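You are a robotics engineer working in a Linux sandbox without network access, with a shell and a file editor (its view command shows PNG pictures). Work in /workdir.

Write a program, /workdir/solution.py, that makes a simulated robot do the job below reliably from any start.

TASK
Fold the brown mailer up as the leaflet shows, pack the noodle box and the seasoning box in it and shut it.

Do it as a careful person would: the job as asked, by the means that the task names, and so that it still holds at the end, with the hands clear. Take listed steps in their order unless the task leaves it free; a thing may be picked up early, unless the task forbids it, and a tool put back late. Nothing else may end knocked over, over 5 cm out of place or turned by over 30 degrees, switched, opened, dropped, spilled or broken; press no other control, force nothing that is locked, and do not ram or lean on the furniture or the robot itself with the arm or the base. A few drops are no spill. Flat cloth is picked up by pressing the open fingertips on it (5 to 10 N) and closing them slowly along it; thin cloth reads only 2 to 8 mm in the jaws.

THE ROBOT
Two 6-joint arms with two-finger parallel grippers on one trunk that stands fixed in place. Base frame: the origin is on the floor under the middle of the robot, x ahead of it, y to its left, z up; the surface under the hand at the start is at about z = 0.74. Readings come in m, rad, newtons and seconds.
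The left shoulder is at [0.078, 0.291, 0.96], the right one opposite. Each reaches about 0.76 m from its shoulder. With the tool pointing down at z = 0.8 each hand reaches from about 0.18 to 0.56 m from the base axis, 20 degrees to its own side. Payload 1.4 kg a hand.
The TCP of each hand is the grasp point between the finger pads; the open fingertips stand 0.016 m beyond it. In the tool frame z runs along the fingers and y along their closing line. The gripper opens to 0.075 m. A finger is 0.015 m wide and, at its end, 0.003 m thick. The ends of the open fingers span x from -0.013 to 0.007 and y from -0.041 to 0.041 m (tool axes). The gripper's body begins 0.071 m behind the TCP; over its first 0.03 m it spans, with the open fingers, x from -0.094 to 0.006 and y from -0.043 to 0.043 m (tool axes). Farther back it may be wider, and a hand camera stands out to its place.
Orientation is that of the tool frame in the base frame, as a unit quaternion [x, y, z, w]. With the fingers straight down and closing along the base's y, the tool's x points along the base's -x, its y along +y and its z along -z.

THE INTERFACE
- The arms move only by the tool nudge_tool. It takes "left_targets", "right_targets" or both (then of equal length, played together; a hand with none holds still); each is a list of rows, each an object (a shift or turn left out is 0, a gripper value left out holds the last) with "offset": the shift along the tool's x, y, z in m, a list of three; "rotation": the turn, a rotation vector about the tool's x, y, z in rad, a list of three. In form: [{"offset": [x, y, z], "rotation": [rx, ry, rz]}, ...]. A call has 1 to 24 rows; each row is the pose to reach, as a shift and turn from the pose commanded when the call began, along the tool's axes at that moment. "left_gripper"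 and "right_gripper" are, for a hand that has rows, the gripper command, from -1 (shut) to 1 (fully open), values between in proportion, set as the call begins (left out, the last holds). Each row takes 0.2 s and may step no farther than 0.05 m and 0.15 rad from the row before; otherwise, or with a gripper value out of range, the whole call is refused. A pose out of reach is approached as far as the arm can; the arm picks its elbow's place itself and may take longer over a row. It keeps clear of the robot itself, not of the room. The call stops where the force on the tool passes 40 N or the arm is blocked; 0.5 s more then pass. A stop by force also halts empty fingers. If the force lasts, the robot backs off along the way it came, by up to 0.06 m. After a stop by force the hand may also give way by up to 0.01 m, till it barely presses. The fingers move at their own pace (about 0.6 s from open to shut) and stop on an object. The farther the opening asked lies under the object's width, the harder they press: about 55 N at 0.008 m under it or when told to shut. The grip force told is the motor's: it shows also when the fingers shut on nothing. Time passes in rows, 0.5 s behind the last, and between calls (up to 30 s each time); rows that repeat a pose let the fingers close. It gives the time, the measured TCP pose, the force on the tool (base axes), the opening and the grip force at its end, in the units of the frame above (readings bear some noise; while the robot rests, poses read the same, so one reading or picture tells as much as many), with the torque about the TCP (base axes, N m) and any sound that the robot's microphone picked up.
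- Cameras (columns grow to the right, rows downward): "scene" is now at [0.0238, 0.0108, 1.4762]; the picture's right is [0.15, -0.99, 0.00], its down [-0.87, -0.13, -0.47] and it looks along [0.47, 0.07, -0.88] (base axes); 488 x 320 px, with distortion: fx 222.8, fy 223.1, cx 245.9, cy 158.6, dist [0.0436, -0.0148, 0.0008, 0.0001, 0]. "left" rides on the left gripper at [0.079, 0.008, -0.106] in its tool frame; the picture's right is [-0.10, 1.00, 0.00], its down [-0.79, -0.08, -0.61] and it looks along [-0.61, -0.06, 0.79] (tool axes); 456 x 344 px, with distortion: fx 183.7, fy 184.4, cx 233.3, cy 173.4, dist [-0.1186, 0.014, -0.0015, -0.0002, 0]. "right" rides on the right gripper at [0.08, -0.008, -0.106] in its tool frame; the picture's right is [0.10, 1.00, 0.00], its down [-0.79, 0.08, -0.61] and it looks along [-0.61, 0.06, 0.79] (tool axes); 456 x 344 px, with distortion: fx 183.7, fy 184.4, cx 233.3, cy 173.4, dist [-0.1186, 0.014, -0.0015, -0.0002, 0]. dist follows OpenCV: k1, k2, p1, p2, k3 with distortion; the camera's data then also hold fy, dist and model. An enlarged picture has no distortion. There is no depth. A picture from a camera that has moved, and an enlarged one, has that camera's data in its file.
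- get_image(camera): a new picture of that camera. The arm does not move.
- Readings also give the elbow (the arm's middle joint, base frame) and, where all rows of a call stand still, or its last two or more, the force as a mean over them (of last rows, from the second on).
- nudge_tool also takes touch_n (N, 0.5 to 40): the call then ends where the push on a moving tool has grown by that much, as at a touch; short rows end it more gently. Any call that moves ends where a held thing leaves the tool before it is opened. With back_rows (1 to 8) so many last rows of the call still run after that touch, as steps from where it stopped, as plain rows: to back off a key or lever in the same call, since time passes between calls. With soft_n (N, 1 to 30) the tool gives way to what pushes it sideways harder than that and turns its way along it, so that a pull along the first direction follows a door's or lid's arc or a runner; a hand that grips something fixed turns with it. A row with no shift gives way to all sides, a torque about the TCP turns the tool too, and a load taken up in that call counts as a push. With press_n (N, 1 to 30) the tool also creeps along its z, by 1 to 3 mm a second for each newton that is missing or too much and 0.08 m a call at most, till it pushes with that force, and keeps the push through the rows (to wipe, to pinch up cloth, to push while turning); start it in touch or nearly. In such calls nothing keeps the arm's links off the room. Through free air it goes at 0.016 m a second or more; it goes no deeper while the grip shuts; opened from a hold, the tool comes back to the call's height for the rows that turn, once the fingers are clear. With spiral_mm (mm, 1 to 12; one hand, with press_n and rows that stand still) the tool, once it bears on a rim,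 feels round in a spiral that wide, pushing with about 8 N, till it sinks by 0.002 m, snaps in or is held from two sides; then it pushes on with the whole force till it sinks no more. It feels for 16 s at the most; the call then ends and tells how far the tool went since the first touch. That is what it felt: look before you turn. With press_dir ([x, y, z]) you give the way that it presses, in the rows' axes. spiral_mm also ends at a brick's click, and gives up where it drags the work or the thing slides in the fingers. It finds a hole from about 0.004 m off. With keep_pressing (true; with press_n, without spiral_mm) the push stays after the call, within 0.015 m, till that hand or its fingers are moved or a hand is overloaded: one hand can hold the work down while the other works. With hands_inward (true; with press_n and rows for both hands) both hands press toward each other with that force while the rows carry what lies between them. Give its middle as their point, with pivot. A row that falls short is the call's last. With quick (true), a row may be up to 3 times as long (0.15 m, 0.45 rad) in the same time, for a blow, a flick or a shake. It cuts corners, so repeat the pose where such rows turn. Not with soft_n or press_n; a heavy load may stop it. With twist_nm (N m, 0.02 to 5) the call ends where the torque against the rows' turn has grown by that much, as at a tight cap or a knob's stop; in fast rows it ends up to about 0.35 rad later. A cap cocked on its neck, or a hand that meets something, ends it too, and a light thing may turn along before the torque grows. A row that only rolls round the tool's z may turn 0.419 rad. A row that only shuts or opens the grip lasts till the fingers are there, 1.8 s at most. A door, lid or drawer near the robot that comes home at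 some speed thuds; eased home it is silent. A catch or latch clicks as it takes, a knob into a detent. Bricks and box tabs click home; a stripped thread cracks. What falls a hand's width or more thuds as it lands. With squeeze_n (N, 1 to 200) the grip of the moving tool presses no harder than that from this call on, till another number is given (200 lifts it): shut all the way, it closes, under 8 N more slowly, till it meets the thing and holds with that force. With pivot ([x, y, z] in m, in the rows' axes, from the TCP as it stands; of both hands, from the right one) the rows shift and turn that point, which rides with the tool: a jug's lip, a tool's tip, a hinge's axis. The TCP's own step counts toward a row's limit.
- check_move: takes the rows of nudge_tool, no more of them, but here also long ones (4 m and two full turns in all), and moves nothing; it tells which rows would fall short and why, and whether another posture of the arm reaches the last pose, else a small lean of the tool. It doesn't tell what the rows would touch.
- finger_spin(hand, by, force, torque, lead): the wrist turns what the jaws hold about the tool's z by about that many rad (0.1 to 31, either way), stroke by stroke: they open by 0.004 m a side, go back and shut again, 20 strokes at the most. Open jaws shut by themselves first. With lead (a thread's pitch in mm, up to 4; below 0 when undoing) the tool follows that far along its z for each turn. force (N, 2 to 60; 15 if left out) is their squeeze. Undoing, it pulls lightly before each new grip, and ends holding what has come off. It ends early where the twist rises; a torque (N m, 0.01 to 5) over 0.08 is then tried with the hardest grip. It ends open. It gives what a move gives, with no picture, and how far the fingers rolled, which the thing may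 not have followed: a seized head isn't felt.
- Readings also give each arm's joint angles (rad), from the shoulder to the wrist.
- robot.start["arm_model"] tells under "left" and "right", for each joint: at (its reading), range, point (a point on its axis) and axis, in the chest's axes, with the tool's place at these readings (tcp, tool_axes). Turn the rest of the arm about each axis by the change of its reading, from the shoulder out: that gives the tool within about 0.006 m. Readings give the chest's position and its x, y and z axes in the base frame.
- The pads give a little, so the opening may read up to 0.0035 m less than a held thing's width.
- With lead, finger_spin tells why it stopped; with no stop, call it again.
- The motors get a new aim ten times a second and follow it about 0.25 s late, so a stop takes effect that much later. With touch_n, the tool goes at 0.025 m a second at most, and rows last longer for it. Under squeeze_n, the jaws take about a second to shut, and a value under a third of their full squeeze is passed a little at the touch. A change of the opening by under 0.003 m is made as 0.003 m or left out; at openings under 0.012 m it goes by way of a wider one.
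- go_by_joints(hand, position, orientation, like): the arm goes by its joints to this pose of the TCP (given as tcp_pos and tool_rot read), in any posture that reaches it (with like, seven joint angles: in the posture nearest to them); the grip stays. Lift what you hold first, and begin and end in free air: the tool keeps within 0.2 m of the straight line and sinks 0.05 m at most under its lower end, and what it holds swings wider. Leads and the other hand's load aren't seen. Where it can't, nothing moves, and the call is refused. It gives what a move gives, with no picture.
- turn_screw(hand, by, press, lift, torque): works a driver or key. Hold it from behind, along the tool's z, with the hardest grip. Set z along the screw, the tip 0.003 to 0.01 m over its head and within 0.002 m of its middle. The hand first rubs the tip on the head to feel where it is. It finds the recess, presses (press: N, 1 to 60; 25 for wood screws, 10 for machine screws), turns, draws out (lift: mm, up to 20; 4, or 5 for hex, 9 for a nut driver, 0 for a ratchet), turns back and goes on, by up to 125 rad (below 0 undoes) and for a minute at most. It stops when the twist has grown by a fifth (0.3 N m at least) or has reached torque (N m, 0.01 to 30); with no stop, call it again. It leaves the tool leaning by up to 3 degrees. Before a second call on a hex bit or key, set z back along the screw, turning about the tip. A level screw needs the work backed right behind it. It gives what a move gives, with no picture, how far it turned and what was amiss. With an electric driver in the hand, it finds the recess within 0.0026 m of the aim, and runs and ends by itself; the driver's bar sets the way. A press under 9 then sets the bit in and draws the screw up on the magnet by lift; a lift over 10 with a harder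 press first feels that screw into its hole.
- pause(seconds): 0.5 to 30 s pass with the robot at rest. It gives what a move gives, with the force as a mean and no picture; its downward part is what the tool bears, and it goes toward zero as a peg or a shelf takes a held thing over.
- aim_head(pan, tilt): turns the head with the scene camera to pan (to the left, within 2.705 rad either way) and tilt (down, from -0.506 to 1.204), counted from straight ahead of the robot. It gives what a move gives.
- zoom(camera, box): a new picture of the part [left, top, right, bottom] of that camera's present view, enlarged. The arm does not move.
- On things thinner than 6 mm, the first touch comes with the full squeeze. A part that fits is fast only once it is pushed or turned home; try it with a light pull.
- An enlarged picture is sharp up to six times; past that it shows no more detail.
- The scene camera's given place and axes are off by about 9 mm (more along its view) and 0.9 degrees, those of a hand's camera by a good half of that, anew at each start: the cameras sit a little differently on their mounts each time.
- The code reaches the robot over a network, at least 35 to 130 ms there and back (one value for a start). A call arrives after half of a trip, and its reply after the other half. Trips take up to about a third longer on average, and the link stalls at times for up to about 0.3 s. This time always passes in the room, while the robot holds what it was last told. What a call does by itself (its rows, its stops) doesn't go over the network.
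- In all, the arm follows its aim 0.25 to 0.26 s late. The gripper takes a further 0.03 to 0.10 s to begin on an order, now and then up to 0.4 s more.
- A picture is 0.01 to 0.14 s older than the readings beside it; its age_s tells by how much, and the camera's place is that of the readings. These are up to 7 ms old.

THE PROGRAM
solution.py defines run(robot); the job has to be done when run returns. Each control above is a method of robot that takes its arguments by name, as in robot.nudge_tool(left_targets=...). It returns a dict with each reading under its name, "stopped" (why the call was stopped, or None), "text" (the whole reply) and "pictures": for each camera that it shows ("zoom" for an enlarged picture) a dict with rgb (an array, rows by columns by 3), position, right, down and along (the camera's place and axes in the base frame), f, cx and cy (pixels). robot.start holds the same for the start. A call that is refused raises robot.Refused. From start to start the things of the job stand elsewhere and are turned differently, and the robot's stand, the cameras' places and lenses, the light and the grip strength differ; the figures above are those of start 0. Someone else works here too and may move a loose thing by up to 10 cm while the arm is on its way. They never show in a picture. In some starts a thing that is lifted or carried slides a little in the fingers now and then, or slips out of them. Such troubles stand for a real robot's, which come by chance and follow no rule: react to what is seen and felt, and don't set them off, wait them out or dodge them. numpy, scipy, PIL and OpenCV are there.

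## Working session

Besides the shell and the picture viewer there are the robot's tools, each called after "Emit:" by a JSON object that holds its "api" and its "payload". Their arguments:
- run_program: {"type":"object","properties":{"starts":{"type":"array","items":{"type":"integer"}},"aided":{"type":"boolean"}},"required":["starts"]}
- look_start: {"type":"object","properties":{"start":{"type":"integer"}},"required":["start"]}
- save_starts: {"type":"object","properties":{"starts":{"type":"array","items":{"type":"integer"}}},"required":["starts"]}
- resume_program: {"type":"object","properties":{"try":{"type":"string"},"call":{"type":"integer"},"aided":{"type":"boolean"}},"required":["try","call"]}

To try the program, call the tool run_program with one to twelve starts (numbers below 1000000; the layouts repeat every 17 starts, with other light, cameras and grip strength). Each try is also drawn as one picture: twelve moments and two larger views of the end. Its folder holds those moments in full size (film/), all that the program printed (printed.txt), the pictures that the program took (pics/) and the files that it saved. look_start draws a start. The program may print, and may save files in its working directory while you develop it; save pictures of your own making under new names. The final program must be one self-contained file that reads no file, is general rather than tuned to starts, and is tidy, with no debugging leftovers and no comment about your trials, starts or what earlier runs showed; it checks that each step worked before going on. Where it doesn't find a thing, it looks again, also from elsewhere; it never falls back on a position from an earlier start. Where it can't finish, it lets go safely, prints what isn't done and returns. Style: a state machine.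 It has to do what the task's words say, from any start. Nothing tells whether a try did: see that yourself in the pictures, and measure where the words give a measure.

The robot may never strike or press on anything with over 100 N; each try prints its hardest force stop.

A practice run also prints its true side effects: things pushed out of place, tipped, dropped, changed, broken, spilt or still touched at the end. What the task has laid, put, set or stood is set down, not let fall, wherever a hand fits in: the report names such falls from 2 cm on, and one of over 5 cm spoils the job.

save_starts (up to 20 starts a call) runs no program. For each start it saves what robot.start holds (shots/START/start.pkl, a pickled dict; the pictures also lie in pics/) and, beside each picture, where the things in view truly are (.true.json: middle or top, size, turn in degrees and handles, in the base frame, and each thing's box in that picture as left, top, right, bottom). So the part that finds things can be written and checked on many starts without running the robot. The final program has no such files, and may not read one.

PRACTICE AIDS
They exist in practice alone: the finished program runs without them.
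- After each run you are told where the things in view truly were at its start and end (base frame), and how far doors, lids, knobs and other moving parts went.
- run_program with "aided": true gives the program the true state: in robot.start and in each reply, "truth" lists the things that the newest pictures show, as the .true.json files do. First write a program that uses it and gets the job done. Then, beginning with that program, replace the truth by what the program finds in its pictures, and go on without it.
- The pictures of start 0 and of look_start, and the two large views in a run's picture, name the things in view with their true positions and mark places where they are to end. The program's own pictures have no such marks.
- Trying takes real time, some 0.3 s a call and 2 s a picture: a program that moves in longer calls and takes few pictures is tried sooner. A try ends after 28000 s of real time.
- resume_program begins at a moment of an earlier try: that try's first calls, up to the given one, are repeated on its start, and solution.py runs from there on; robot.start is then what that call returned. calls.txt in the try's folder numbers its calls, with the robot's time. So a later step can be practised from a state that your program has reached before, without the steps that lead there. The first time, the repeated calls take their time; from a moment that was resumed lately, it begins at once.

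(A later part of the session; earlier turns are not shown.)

```bash
cd /workdir; wc -l src/*.py dev/*.py; cat src/a_geom.py src/b_arm.py
```

```text
  112 src/a_geom.py
  189 src/b_arm.py
  121 src/c_model.py
  144 src/d_body.py
  161 src/e_vision.py
   61 src/f_calib.py
  120 src/g_survey.py
  165 src/h_work.py
  164 src/i_place.py
    7 dev/build.py
   20 dev/cal.py
   17 dev/e1.py
   28 dev/e2.py
   19 dev/e3.py
   17 dev/e4.py
   27 dev/ex.py
   52 dev/fit0.py
   34 dev/fit1.py
   55 dev/hooks.py
   24 dev/kin.py
   55 dev/lib0.py
   30 dev/load.py
   27 dev/mock.py
   11 dev/mont.py
   15 dev/x1.py
   17 dev/x2.py
 1692 total
"""Folds a roll-end mailer, packs the noodle box and the seasoning box in it and shuts it.

Lengths are in mm, hinge angles in degrees, poses 4 x 4 matrices. A hand's pose is that of the
point between the ends of its fingers. The mailer's frame lies on the table under the middle of
its base, with x along the base, y toward the lid and z up.
"""
import cv2
import numpy as np
from scipy.ndimage import map_coordinates
from scipy.optimize import least_squares
from scipy.spatial import ConvexHull
from scipy.spatial.transform import Rotation

# ---------------------------------------------------------------- geometry

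EX, EY, EZ = np.eye(3)
TABLE = 740.0


def vec(*values):
    return np.array(values, float)


def unit(v):
    v = np.asarray(v, float)
    return v / np.linalg.norm(v, axis=-1, keepdims=True)


def sin(degrees):
    return np.sin(np.radians(degrees))


def cos(degrees):
    return np.cos(np.radians(degrees))


def wrap(degrees):
    return (degrees + 180) % 360 - 180


def rotation(w):
    """Matrix of the rotation vector w (rad)."""
    return cv2.Rodrigues(np.asarray(w, float))[0]


def rotation_vector(R):
    return Rotation.from_matrix(R[:3, :3]).as_rotvec()


def pose(p=(0, 0, 0), R=None):
    T = np.eye(4)
    T[:3, 3] = p
    if R is not None:
        T[:3, :3] = R
    return T


def shift(x=0.0, y=0.0, z=0.0):
    return pose((x, y, z))


def turn(axis, degrees, about=(0, 0, 0)):
    R = rotation(unit(axis) * np.radians(degrees))
    return pose(about - R @ np.asarray(about, float), R)


def placed(x, y, yaw):
    """A frame that lies on the table."""
    return shift(x, y, TABLE) @ turn(EZ, yaw)


def yaw_of(T):
    return np.degrees(np.arctan2(T[1, 0], T[0, 0]))


def inverse(T):
    return pose(-T[:3, :3].T @ T[:3, 3], T[:3, :3].T)


def apply(T, points):
    return np.asarray(points, float) @ T[:3, :3].T + T[:3, 3]


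def twist(x):
    return pose(x[:3], rotation(x[3:]))


def untwist(T):
    return np.r_[T[:3, 3], rotation_vector(T)]


def between(A, B, t):
    w = rotation_vector(A[:3, :3].T @ B[:3, :3])
    return pose(A[:3, 3] + t * (B[:3, 3] - A[:3, 3]), A[:3, :3] @ rotation(w * t))


def apart(A, B):
    """Distance (mm) and angle (degrees) between two poses."""
    x = untwist(inverse(A) @ B)
    return np.linalg.norm(x[:3]), np.degrees(np.linalg.norm(x[3:]))


def hand(at, pointing, camera):
    """Pose of a hand with its fingers along `pointing` and its camera on the side `camera`."""
    z = unit(pointing)
    x = unit(camera - z * np.dot(camera, z))
    return pose(at, np.column_stack([x, np.cross(z, x), z]))


class Trouble(Exception):
    """A step has not gone as it should."""


# ---------------------------------------------------------------- arms

JOINT_LOW = vec(-2.58, -1.535, 0.035, -1.535, 0.035, -2.059)
JOINT_HIGH = vec(3.01, 2.059, 3.054, 1.535, 3.106, 2.059)
UPPER_ARM, FOREARM, WRIST_LINK = 264.0, vec(245, 0, 60), 74.0
WRIST_TO_TIP = vec(44, 0, 182.3)
TIP_TO_TCP = shift(z=-16)
FINGERS_DOWN = np.diag([-1.0, 1.0, -1.0])
FULL_WIDTH = 75.0
WORK_CENTRE = shift(370, 0, 780)


def about_x(a):
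    c, s = np.cos(a), np.sin(a)
    return np.array([[1, 0, 0], [0, c, -s], [0, s, c]])


def about_y(a):
    c, s = np.cos(a), np.sin(a)
    return np.array([[c, 0, s], [0, 1, 0], [-s, 0, c]])


def about_z(a):
    c, s = np.cos(a), np.sin(a)
    return np.array([[c, -s, 0], [s, c, 0], [0, 0, 1]])


class Arm:
    """Kinematics of one arm, as its motors read and as it truly stands.

    `errors` holds the offsets of the six joints, of the arm's base and of the hand's camera.
    """

    def __init__(self, name):
        self.name = name
        self.side = 1.0 if name == "left" else -1.0
        self.base = vec(60, 300 * self.side, 960)
        self.errors = np.zeros(18)
        self.joints = self.aimed = self.force = self.width = self.mount = self.ends = None

    def links(self, q):
        """Frames of the upper arm, the forearm, the wrist link and the hand."""
        s = self.side
        swing = about_z(-s * q[0])
        upper = pose(self.base + 20 * swing[:, 0], swing @ about_y(q[1]))
        fore = pose(apply(upper, UPPER_ARM * EZ), swing @ about_y(q[1] + q[2] - np.pi / 2))
        wrist = pose(apply(fore, FOREARM), swing @ about_y(q[1] + q[2] + q[3] - np.pi))
        R = wrist[:3, :3] @ about_x(s * (q[4] - np.pi / 2)) @ about_z(s * q[5]) @ FINGERS_DOWN
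        return upper, fore, wrist, pose(apply(wrist, -WRIST_LINK * EZ) + R @ WRIST_TO_TIP, R)

    def forward(self, q):
        return self.links(q)[3]

    def backward(self, T):
        """Joint angles for a pose, and by how much the arm could stretch further (mm)."""
        s, R = self.side, T[:3, :3]
        w = T[:3, 3] - R @ WRIST_TO_TIP - self.base
        azimuth = np.arctan2(w[1], w[0])
        M = about_z(-azimuth) @ R @ FINGERS_DOWN
        pitch = np.arctan2(M[0, 2], M[2, 2])
        lean = np.arcsin(np.clip(-M[1, 2], -1, 1))
        roll = np.arctan2(M[1, 0], M[1, 1])
        x = np.hypot(w[0], w[1]) - 20 + WRIST_LINK * np.sin(pitch)
        z = w[2] + WRIST_LINK * np.cos(pitch)
        a, b, d = UPPER_ARM, np.hypot(FOREARM[0], FOREARM[2]), np.hypot(x, z)
        bend = np.arccos(np.clip((d * d - a * a - b * b) / (2 * a * b), -1, 1))
        q1 = np.arctan2(x, z) - np.arctan2(b * np.sin(bend), a + b * np.cos(bend))
        q2 = bend + np.arctan2(FOREARM[2], FOREARM[0])
        q3 = (pitch - q1 - q2) % (2 * np.pi) - np.pi
        return vec(-s * azimuth, q1, q2, q3, s * lean + np.pi / 2, s * roll), a + b - d

    def base_error(self, errors=None):
        errors = self.errors if errors is None else errors
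        return WORK_CENTRE @ twist(errors[6:12]) @ inverse(WORK_CENTRE)

    def true_pose(self, q, errors=None):
        errors = self.errors if errors is None else errors
        return self.base_error(errors) @ self.forward(q + errors[:6])

    def camera_pose(self, q, errors=None):
        errors = self.errors if errors is None else errors
        return self.true_pose(q, errors) @ self.mount @ twist(errors[12:])

    def solve(self, T):
        """Joint readings at which the hand truly has the pose T, and their margin (rad)."""
        q, spare = self.backward(inverse(self.base_error()) @ T)
        q = q - self.errors[:6]
        return q, min((q - JOINT_LOW).min(), (JOINT_HIGH - q).min(), spare / 100)

    def margin(self, poses):
        return min(self.solve(T)[1] for T in poses)

    @property
    def pose(self):
        return self.true_pose(self.joints)

    @property
    def aim(self):
        return self.true_pose(self.aimed)


class Rig:
    """The robot's controls, in true poses."""

    def __init__(self, robot):
        self.robot = robot
        self.left, self.right = self.arms = Arm("left"), Arm("right")
        self.heard = ""
        self.read(robot.start)
        for arm in self.arms:
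            arm.aimed = arm.joints

    def other(self, arm):
        return self.right if arm is self.left else self.left

    def read(self, reply):
        for arm in self.arms:
            R = Rotation.from_quat(reply[arm.name + "_tool_rot"]).as_matrix()
            tcp = pose(1000 * np.asarray(reply[arm.name + "_tcp_pos"]), R)
            arm.joints = arm.backward(tcp @ inverse(TIP_TO_TCP))[0]
            arm.force = np.asarray(reply[arm.name + "_contact_force"], float)
            arm.width = 1000 * reply[arm.name + "_gripper_width"]
        self.heard = reply["text"]
        return reply

    def play(self, tracks, widths=None, **options):
        """Runs rows of joint angles ({arm: rows}); tells whether they ran to their end."""
        count = max(len(rows) for rows in tracks.values())
        for first in range(0, count, 24):
            call, ends = dict(options), {}
            for arm, rows in tracks.items():
                rows = (rows + rows[-1:] * count)[first:min(first + 24, count)]
                origin = inverse(arm.forward(arm.aimed) @ TIP_TO_TCP)
                steps = [untwist(origin @ arm.forward(q) @ TIP_TO_TCP) for q in rows]
                call[arm.name + "_targets"] = [
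                    {"offset": (x[:3] / 1000).tolist(), "rotation": x[3:].tolist()} for x in steps]
                if widths and arm in widths:
                    call[arm.name + "_gripper"] = float(np.clip(2 * widths[arm] / FULL_WIDTH - 1, -1, 1))
                ends[arm] = rows[-1]
            reply = self.read(self.robot.nudge_tool(**call))
            cut = bool(reply["stopped"]) or "short by" in reply["text"]
            for arm in tracks:
                arm.aimed = arm.joints if cut else ends[arm]
            if cut:
                return False
        return True

    def rows(self, ways, step=40.0, swing=7.5):
        """Joint rows along straight lines through the poses in {arm: poses}, played together."""
        count = max(len(way) for way in ways.values())
        ways = {arm: [arm.aim] + (list(way) + [way[-1]] * count)[:count] for arm, way in ways.items()}
        tracks = {arm: [] for arm in ways}
        for i in range(count):
            gaps = np.array([apart(way[i], way[i + 1]) for way in ways.values()])
            n = max(1, int(np.ceil((gaps / (step, swing)).max())))
            for arm, way in ways.items():
                for k in range(1, n + 1):
                    q, margin = arm.solve(between(way[i], way[i + 1], k / n))
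                    if margin < 0:
                        raise Trouble("a pose lies out of the %s arm's reach" % arm.name)
                    tracks[arm].append(q)
        return tracks

    def move(self, ways, widths=None, step=40.0, swing=7.5, rest=0, **options):
        tracks = self.rows(ways, step, swing)
        return self.play({arm: rows + rows[-1:] * rest for arm, rows in tracks.items()}, widths, **options)

    def sweep(self, goals, widths=None, rest=0):
        """Goes through the joint angles in {arm: list of angles} on straight lines of the joints."""
        tracks = {}
        for arm, way in goals.items():
            rows = [arm.aimed]
            for goal in way:
                start, n = rows[-1], 1
                while True:
                    line = [start + (goal - start) * k / n for k in range(n + 1)]
                    poses = [arm.forward(q) for q in line]
                    worst = (np.array([apart(A, B) for A, B in zip(poses, poses[1:])]) / (44, 8)).max()
                    if worst <= 1:
                        break
                    n = max(n + 1, int(n * worst))
                rows += line[1:]
            tracks[arm] = rows[1:] + rows[-1:] * rest
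        return self.play(tracks, widths)

    def grip(self, widths, rows=3, **options):
        return self.play({arm: [arm.aimed] * rows for arm in widths}, widths, **options)
```

```bash
cd /workdir; cat src/c_model.py src/d_body.py src/e_vision.py
```

```text
# ---------------------------------------------------------------- the mailer

CARD = 3.0
WALL_Y, SIDE_X, EAR_X, WING_X = 59.0, 98.0, 95.0, 87.3
TOP_X, INNER_X, LID_Y, FLAP_Y = 161.4, 168.2, 122.0, 237.0


class Panel:
    """A flat part of the blank: its outline and the crease by which it hangs on its parent."""

    def __init__(self, parent, pivot, outward, outline, holes=()):
        self.parent = parent
        self.pivot = vec(*pivot, CARD / 2)
        self.outward = vec(*outward, 0)
        self.axis = np.cross(self.outward, EZ)
        outline = np.array(outline, float)
        if cv2.contourArea(outline.astype(np.float32), True) < 0:
            outline = outline[::-1]
        self.outline = outline
        hull = cv2.convexHull(outline.astype(np.float32))[:, 0].astype(float)
        along = unit(np.roll(hull, -1, 0) - hull)
        self.sides = np.column_stack([along[:, 1], -along[:, 0]])
        self.limits = (self.sides * hull).sum(1)
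        self.points, self.normals = self.sample(outline)
        self.holes = [self.sample(np.array(hole, float)) for hole in holes]

    @staticmethod
    def sample(outline, spacing=5.0):
        """Points along the straight edges of an outline, with their outward normals."""
        points, normals = [], []
        for a, b in zip(outline, np.roll(outline, -1, 0)):
            length = np.linalg.norm(b - a)
            if length > 9:
                t = (b - a) / length
                for u in np.linspace(2.5, length - 2.5, max(2, int(length / spacing))):
                    points.append((*(a + t * u), CARD / 2))
                    normals.append((t[1], -t[0], 0))
        return np.array(points), np.array(normals)

    def outside(self, points):
        """How far points of the blank's plane lie outside the panel (below 0: inside)."""
        return (points[..., :2] @ self.sides.T - self.limits).max(-1)


def mirrored(half):
    return half + [(-x, y) for x, y in half[::-1]]


def make_panels():
    panels = {
        "base": Panel(None, (0, 0), (0, 1), mirrored([(SIDE_X, -WALL_Y), (SIDE_X, WALL_Y)])),
        "front": Panel("base", (0, -WALL_Y), (0, -1), mirrored(
            [(5, -112.5), (9.5, -117), (10.4, -121), (EAR_X, -121), (EAR_X, -WALL_Y)])),
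        "back": Panel("base", (0, WALL_Y), (0, 1), mirrored([(EAR_X, WALL_Y), (EAR_X, LID_Y)])),
        "lid": Panel("back", (0, LID_Y), (0, 1), mirrored([(WING_X, LID_Y), (WING_X, FLAP_Y)])),
        "flap": Panel("lid", (0, FLAP_Y), (0, 1), mirrored(
            [(82.3, FLAP_Y), (82.4, 271.3), (78.4, 284.4), (69.8, 291.2), (60, 293.6)])),
    }
    ear = [(EAR_X, 62.2), (145.2, 62.2), (149.3, 66.2), (149.3, 103.7), (124.8, 117.4), (EAR_X, 119.7)]
    inner = [(INNER_X, 55.9), (228, 52.8), (228, 40.5), (231, 39), (231, 23.5), (228, 22)]
    sided = {
        "front ear": ("front", EAR_X, [(x, -y) for x, y in ear]),
        "back ear": ("back", EAR_X, ear),
        "outer": ("base", SIDE_X, [(SIDE_X, -59.7), (TOP_X, -59.7), (TOP_X, 59.7), (SIDE_X, 59.7)]),
        "top": ("outer", TOP_X, [(TOP_X, -56.2), (INNER_X, -55.9), (INNER_X, 55.9), (TOP_X, 56.2)]),
        "inner": ("top", INNER_X, inner + [(x, -y) for x, y in inner[::-1]]),
        "wing": ("lid", WING_X, [(WING_X, 124.5), (102, 129), (115, 138), (128.5, 153.5), (140.7, 173.6),
                                 (140.9, 210.5), (WING_X, 229.9)]),
    }
    for s in (1, -1):
        for name, (parent, x, outline) in sided.items():
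            parent = (parent, s) if parent in sided else parent
            panels[name, s] = Panel(parent, (s * x, 0), (s, 0), [(s * x, y) for x, y in outline])
    return panels


PANELS = make_panels()
NAMES = list(PANELS)
HINGES = NAMES[1:]


def hangs_on(name, hinge):
    return name is not None and (name == hinge or hangs_on(PANELS[name].parent, hinge))


class Mailer:
    """Where the mailer lies and how far each crease is folded."""

    def __init__(self, frame, angles=None):
        self.frame = frame
        self.angles = dict(angles or dict.fromkeys(HINGES, 0.0))

    def changed(self, angles=None, frame=None):
        return Mailer(self.frame if frame is None else frame, {**self.angles, **(angles or {})})

    def frames(self):
        """For each panel, the pose that takes points of the flat blank to where they are."""
        frames = {"base": self.frame}
        for name in HINGES:
            panel = PANELS[name]
            frames[name] = frames[panel.parent] @ turn(panel.axis, self.angles[name], panel.pivot)
        return frames

    def corners(self):
        frames = self.frames()
        return np.vstack([apply(frames[n], np.insert(p.outline, 2, CARD / 2, 1)) for n, p in PANELS.items()])


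def cast(frames, eye, points):
    """For rays from the eye through points: the first panel hit (-1: none) and how far along."""
    nearest, hit = np.full(len(points), np.inf), np.full(len(points), -1)
    for i, (name, panel) in enumerate(PANELS.items()):
        back = inverse(frames[name])
        origin = apply(back, eye)
        rays = apply(back, points) - origin
        t = (CARD / 2 - origin[2]) / np.where(abs(rays[:, 2]) < 1e-6, 1e-6, rays[:, 2])
        closer = (t > 0) & (t < nearest) & (panel.outside(origin + rays * t[:, None]) < 0.3)
        nearest[closer], hit[closer] = t[closer], i
    return hit, nearest


# ---------------------------------------------------------------- the robot's shape

class Solid:
    """A convex body, with points on its skin."""

    def __init__(self, corners):
        self.corners = np.array(corners, float)
        hull = ConvexHull(self.corners)
        self.planes = np.unique(hull.equations.round(3), axis=0)
        self.centre = (self.corners.min(0) + self.corners.max(0)) / 2
        self.radius = np.linalg.norm(self.corners - self.centre, axis=1).max()
        shares = np.array([(i, j, 3 - i - j) for i in range(4) for j in range(4 - i)]) / 3
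        skin = (shares @ self.corners[hull.simplices]).reshape(-1, 3)
        self.skin = np.unique(skin.round(1), axis=0)

    def distance(self, T, points):
        """A lower bound of the distance of points from the body at the pose T."""
        local = (points - T[:3, 3]) @ T[:3, :3]
        far = np.linalg.norm(local - self.centre, axis=1) - self.radius
        near = far < 40
        if near.any():
            far[near] = (local[near] @ self.planes[:, :3].T + self.planes[:, 3]).max(1)
        return far.min()


def block(xs, ys, zs):
    return [(x, y, z) for x in xs for y in ys for z in zs]


def drum(a, b, radius):
    a, b = vec(*a), vec(*b)
    ring = np.linalg.svd((b - a)[None])[2][1:]
    return [end + radius * vec(cos(t), sin(t)) @ ring for end in (a, b) for t in np.arange(22.5, 360, 45)]


def finger(s):
    end, waist = block((-9, 6), (0, 3 * s), (0,)), block((-33, 6), (0, 6 * s), (-25,))
    return Solid(end + waist), Solid(waist + block((-94, 6), (0, 27 * s), (-83,)))


FINGERS = {s: finger(s) for s in (1, -1)}
HAND_PARTS = [Solid(block((-94, 6), (-46, 46), (-117, -85))),
              Solid(drum((-44, 0, -117), (-44, 0, -205), 32)),
              Solid(block((63, 97), (-22, 22), (-139, -105)) + block((0,), (-8, 8), (-125, -100)))]
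WRIST_PARTS = [Solid(block((20, 85), (-32, 32), (-106, -20))), Solid(drum((0, -38, 0), (0, 38, 0), 36))]
FOREARM_PART = Solid(drum((0, 0, 45), (245, 0, 60), 44))
UPPER_PART = Solid(drum((0, 0, 0), (0, 0, 290), 52))


def hand_solids(T, width):
    fingers = [(part, T @ shift(y=s * width / 2)) for s in FINGERS for part in FINGERS[s]]
    return fingers + [(part, T) for part in HAND_PARTS]


def arm_solids(arm, q, width):
    """The arm's parts and their poses: the fingers first, the upper arm last."""
    upper, fore, wrist, tip = (arm.base_error() @ T for T in arm.links(q + arm.errors[:6]))
    return (hand_solids(tip, width) + [(part, wrist) for part in WRIST_PARTS]
            + [(FOREARM_PART, fore), (UPPER_PART, upper)])


TRUNK = [Solid(block((-200, 155), (-420, 420), (865, 895))), Solid(drum((-20, 0, 890), (-20, 0, 1500), 60))]


def card_points(panel, spacing=9.0):
    low, high = panel.outline.min(0), panel.outline.max(0)
    inside = np.array([(x, y) for x in np.arange(low[0] + 4, high[0], spacing)
                       for y in np.arange(low[1] + 4, high[1], spacing)])
    flat = np.vstack([inside[panel.outside(inside) < 0], panel.outline, panel.points[:, :2]])
    return np.insert(flat, 2, CARD / 2, 1)


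CARD_POINTS = {name: card_points(panel) for name, panel in PANELS.items()}


def mailer_points(mailer, but=()):
    frames = mailer.frames()
    return np.vstack([apply(frames[n], CARD_POINTS[n]) for n in NAMES if n not in but])


class Room:
    """What an arm has to keep clear of: the table, the leaflet, the trunk and loose points."""

    def __init__(self, points, far_limit, other_solids=()):
        self.far_limit = far_limit
        self.points = np.vstack([np.zeros((1, 3))] + list(points))
        self.other = list(other_solids)
        self.other_skin = np.vstack([np.zeros((1, 3))] + [apply(T, solid.skin) for solid, T in self.other])

    def gap(self, solids):
        """The least distance between these solids and the room; the robot's own parts count as nearer."""
        skin = np.vstack([apply(T, solid.skin) for solid, T in solids])
        gaps = [skin[:, 2].min() - TABLE, self.far_limit - skin[:, 0].max()]
        gaps += [solid.distance(T, self.points) for solid, T in solids]
        gaps += [solid.distance(T, self.other_skin) - 5 for solid, T in solids]
        gaps += [solid.distance(T, skin) - 5 for solid, T in self.other]
        free = np.vstack([apply(T, solid.corners) for solid, T in solids if solid is not UPPER_PART])
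        return min(gaps + [part.distance(np.eye(4), free) for part in TRUNK])


def plan_way(arm, start, goal, width, room, keep=18.0):
    """Joint angles to pass on a free way from start to goal, or None."""
    def gap(q):
        return room.gap(arm_solids(arm, q, width))

    def reach(a, b):
        return float(abs(b - a) @ (500, 550, 450, 280, 200, 110))

    ends = [(q, gap(q)) for q in (start, goal)]

    def free(a, b):
        t = 0.0
        while t < 1:
            q = a + (b - a) * t
            spare = gap(q) - min([keep] + [g - 2 + 0.12 * reach(q, end) for end, g in ends])
            if spare < 0:
                return False
            t += max(15, 1.5 * spare) / max(reach(a, b), 1)
        return True

    def lifted(q, by):
        T = arm.true_pose(q)
        for share in (0.0, 0.15, 0.3):
            moved, margin = arm.solve(pose(by + share * (arm.base - T[:3, 3]) * (1, 1, 0)) @ T)
            if margin > 0.03:
                return moved
        return q

    ways = [[]]
    for height in (50, 110, 190, 270):
        a, b = lifted(start, height * EZ), lifted(goal, height * EZ)
        ways += [[a], [b], [a, b]]
    chance = np.random.default_rng(0)
    for k in range(150):
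        a, b = (lifted(q, chance.uniform((-90, -130, 0), (50, 130, 220))) for q in (start, goal))
        middle = np.clip((a + b) / 2 + chance.normal(0, 0.35, 6), JOINT_LOW + 0.05, JOINT_HIGH - 0.05)
        ways.append([a, middle, b] if k % 2 and arm.solve(arm.true_pose(middle))[1] > 0.05 else [a, b])
    for way in ways:
        stops = [start] + way + [goal]
        if all(free(a, b) for a, b in zip(stops, stops[1:])):
            return stops[1:]
    return None


# ---------------------------------------------------------------- pictures

def reported_pose(data):
    return pose(1000 * np.asarray(data["position"]),
                Rotation.from_matrix(np.column_stack([data[k] for k in ("right", "down", "along")])).as_matrix())


class Picture:
    """A picture, the true pose of its camera and the pixels that the robot itself covers."""

    def __init__(self, data, eye, solids=()):
        self.rgb, self.eye = np.asarray(data["rgb"]), eye
        self.focus = vec(data["f"], data.get("fy", data["f"]))
        self.centre = vec(data["cx"], data["cy"])
        self.lens = np.asarray(data.get("dist", np.zeros(5)), float)
        self.size = vec(*self.rgb.shape[1::-1])
        self.colour = np.log(cv2.GaussianBlur(self.rgb.astype(np.float32), (0, 0), 0.7) + 4)
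        self.tint = self.colour[..., 0] - self.colour[..., 2]
        self.light = self.colour.mean(2)
        self.covered = np.zeros(self.tint.shape, np.uint8)
        for solid, T in solids:
            local = apply(inverse(eye) @ T, solid.skin)
            local = local[np.linalg.norm(local, axis=1) < 2.3 * local[:, 2]]
            if len(local) > 2 and solid.distance(T, eye[None, :3, 3]) > 10:
                hull = cv2.convexHull(self.project(apply(eye, local))[0].round().astype(np.int32))
                cv2.fillConvexPoly(self.covered, hull, 1)

    def project(self, points):
        """Pixels of points, and which of them lie in the picture."""
        local = apply(inverse(self.eye), np.atleast_2d(points))
        x, y = (local[:, :2] / np.maximum(local[:, 2:], 1e-3)).clip(-2.1, 2.1).T
        k1, k2, p1, p2, k3 = self.lens
        r = x * x + y * y
        g = 1 + r * (k1 + r * (k2 + r * k3))
        bent = np.column_stack([x * g + 2 * p1 * x * y + p2 * (r + 2 * x * x),
                                y * g + 2 * p2 * x * y + p1 * (r + 2 * y * y)])
        pixels = self.centre + self.focus * bent
        return pixels, (r < 4) & (local[:, 2] > 15) & ((pixels > 3) & (pixels < self.size - 4)).all(1)

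    def rays(self, pixels):
        matrix = np.array([[self.focus[0], 0, self.centre[0]], [0, self.focus[1], self.centre[1]], [0, 0, 1]])
        flat = cv2.undistortPointsIter(np.asarray(pixels, float).reshape(-1, 1, 2), matrix, self.lens, None, None,
                                       (cv2.TERM_CRITERIA_COUNT, 20, 0))[:, 0]
        return unit(np.insert(flat, 2, 1, 1)) @ self.eye[:3, :3].T

    def on_level(self, pixels, height):
        rays = self.rays(pixels)
        return self.eye[:3, 3] + rays * ((height - self.eye[2, 3]) / rays[:, 2:])

    @staticmethod
    def values(layer, pixels):
        return map_coordinates(layer, [pixels[..., 1], pixels[..., 0]], order=1, mode="nearest")


class Edges:
    """The mailer's edges that a picture should show."""

    def __init__(self, mailer, picture):
        frames, eye = mailer.frames(), picture.eye[:3, 3]
        owner = np.concatenate([np.full(len(p.points), i) for i, p in enumerate(PANELS.values())])
        points = np.vstack([apply(frames[n], p.points) for n, p in PANELS.items()])
        outward = np.vstack([p.normals @ frames[n][:3, :3].T for n, p in PANELS.items()])
        faces = np.array([frames[n][:3, 2] for n in NAMES])
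        pixels, shown = picture.project(points)
        shown[shown] = picture.values(picture.covered, pixels[shown]) == 0
        owner, points, outward = owner[shown], points[shown], outward[shown]
        face, view = faces[owner], unit(points - eye)
        across = np.cross(np.cross(face, outward), view)
        steep = np.linalg.norm(across, axis=1) > 0.25
        across = unit(across + 1e-9) * np.where((across * outward).sum(1) < 0, -1, 1)[:, None]
        in_front = cast(frames, eye, points)[1] > 1 - 5 / np.linalg.norm(points - eye, axis=1)
        behind = cast(frames, eye, points + 3.5 * across)[0]
        self.rim = behind < 0
        folded = abs((faces[behind] * face).sum(1)) < cos(25)
        keep = steep & in_front & (self.rim | folded)
        points = points + face * np.tanh(4 * (face * across).sum(1))[:, None]
        self.owner, self.points, self.rim, across = owner[keep], points[keep], self.rim[keep], across[keep]
        self.pixels = picture.project(self.points)[0]
        along = picture.project(self.points + np.cross(across, view[keep]))[0] - self.pixels
        self.normals = unit(along[:, ::-1] * (1, -1) + 1e-9)
        slopes = np.stack([picture.project(self.points + axis)[0] - self.pixels for axis in np.eye(3)], 1)
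        self.slopes = (slopes * self.normals[:, None]).sum(2)
        flip = np.where((self.slopes * across).sum(1) < 0, -1, 1)[:, None]
        self.normals, self.slopes = self.normals * flip, self.slopes * flip
        self.picture, self.frames = picture, frames

    def jacobian(self, hinges):
        """How far each edge moves outward (px) with the mailer's twist and with its hinges (rad)."""
        base = self.frames["base"]
        columns = [self.slopes @ base[:3, :3], np.cross(self.points - base[:3, 3], self.slopes) @ base[:3, :3]]
        for hinge in hinges:
            panel, T = PANELS[hinge], self.frames[hinge]
            moves = np.array([hangs_on(name, hinge) for name in NAMES])[self.owner]
            lever = np.cross(self.points - apply(T, panel.pivot), self.slopes) @ (T[:3, :3] @ panel.axis)
            columns.append((lever * moves)[:, None])
        return np.hstack(columns)

    def search(self, reach):
        """The offset (px) of the picture's best edge within reach of each, and whether there is one."""
        span = np.ceil(reach.max(initial=1))
        steps = np.arange(-span - 2.5, span + 2.6, 0.5)
        pixels = self.pixels[:, None] + self.normals[:, None] * steps[:, None]
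        tint, light = (self.picture.values(layer, pixels) for layer in (self.picture.tint, self.picture.light))
        tint, light = ((v[:, :-8] + v[:, 2:-6] - v[:, 6:-2] - v[:, 8:]) / 2 for v in (tint, light))
        steps = steps[4:-4]
        strength = np.where(self.rim[:, None], tint * (light < 0.3) / 0.22, abs(light) * (abs(tint) < 0.25) / 0.12)
        best = (strength * (1 - 0.4 * (steps / reach[:, None]) ** 2).clip(0) * (abs(steps) <= reach[:, None])).argmax(1)
        best = best.clip(1, len(steps) - 2)
        a, b, c = (strength[np.arange(len(best)), best + k] for k in (-1, 0, 1))
        offset = steps[best] + 0.25 * ((c - a) / np.maximum(2 * b - a - c, 1e-6)).clip(-2, 2)
        return offset, (b > 1) & (np.minimum(a, c) > 0.4)


class Fit:
    """The mailer that agrees best with pictures, starting from a guess and its uncertainty.

    `spread` is that of the mailer's twist (mm, degrees), `loose` that of the hinges to be fitted.
    """

    def __init__(self, guess, pictures, spread, loose=None):
        loose = loose or {}
        hinges = list(loose)
        sigma = np.r_[spread[:3], np.radians(spread[3:]), np.radians([loose[h] for h in hinges])]
        x = np.zeros(len(sigma))
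        for share in (2.5, 1.8, 1.2, 0.8, 0.5, 0.3, 0.15, 0.0, 0.0):
            mailer = self.moved(guess, hinges, x)
            rows, offsets, scales, weights, owners, rims, found = [], [], [], [], [], [], []
            for picture in pictures:
                edges = Edges(mailer, picture)
                J = edges.jacobian(hinges)
                grain = np.maximum(1.0, 0.9 * np.linalg.norm(edges.slopes, axis=1))
                reach = np.minimum(2.5 * grain + share * np.linalg.norm(J * sigma, axis=1), 60)
                offset, seen = edges.search(reach)
                for store, value in ((rows, J / grain[:, None]), (offsets, offset / grain), (found, seen),
                                     (scales, reach / grain / 4), (weights, np.where(edges.rim, 1, 0.3)),
                                     (owners, edges.owner), (rims, edges.rim)):
                    store.append(value)
            J, offset, scale, weight, owner, rim, seen = map(
                np.concatenate, (rows, offsets, scales, weights, owners, rims, found))
            step = np.zeros(len(x))
            for k in range(6):
                miss = (offset - J @ step) / (scale * (2 if k < 2 else 1))
                w = seen * weight / (1 + miss ** 2) / (1 + 4 * scale ** 2)
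                self.information = (J.T * w) @ J
                step = np.linalg.solve(self.information + np.diag(sigma ** -2), J.T @ (w * offset) - x / sigma ** 2)
            x = x + step
        self.mailer = self.moved(guess, hinges, x)
        agrees = seen & (abs(offset - J @ step) < 1.3)
        self.count = int((agrees & rim).sum())
        self.share = self.count / max(rim.sum(), 1)
        self.score = self.count + 0.3 * (agrees & ~rim).sum() - 0.5 * (rim & ~agrees).sum()
        self.agreeing = {n: int(agrees[owner == i].sum()) for i, n in enumerate(NAMES)}
        left = np.sqrt(np.diag(np.linalg.inv(self.information + np.diag(sigma ** -2))))
        self.doubt = dict(zip(hinges, np.degrees(left[6:])))

    @staticmethod
    def moved(guess, hinges, x):
        angles = {h: guess.angles[h] + d for h, d in zip(hinges, np.degrees(x[6:]))}
        return guess.changed(angles, guess.frame @ twist(x[:6]))
```

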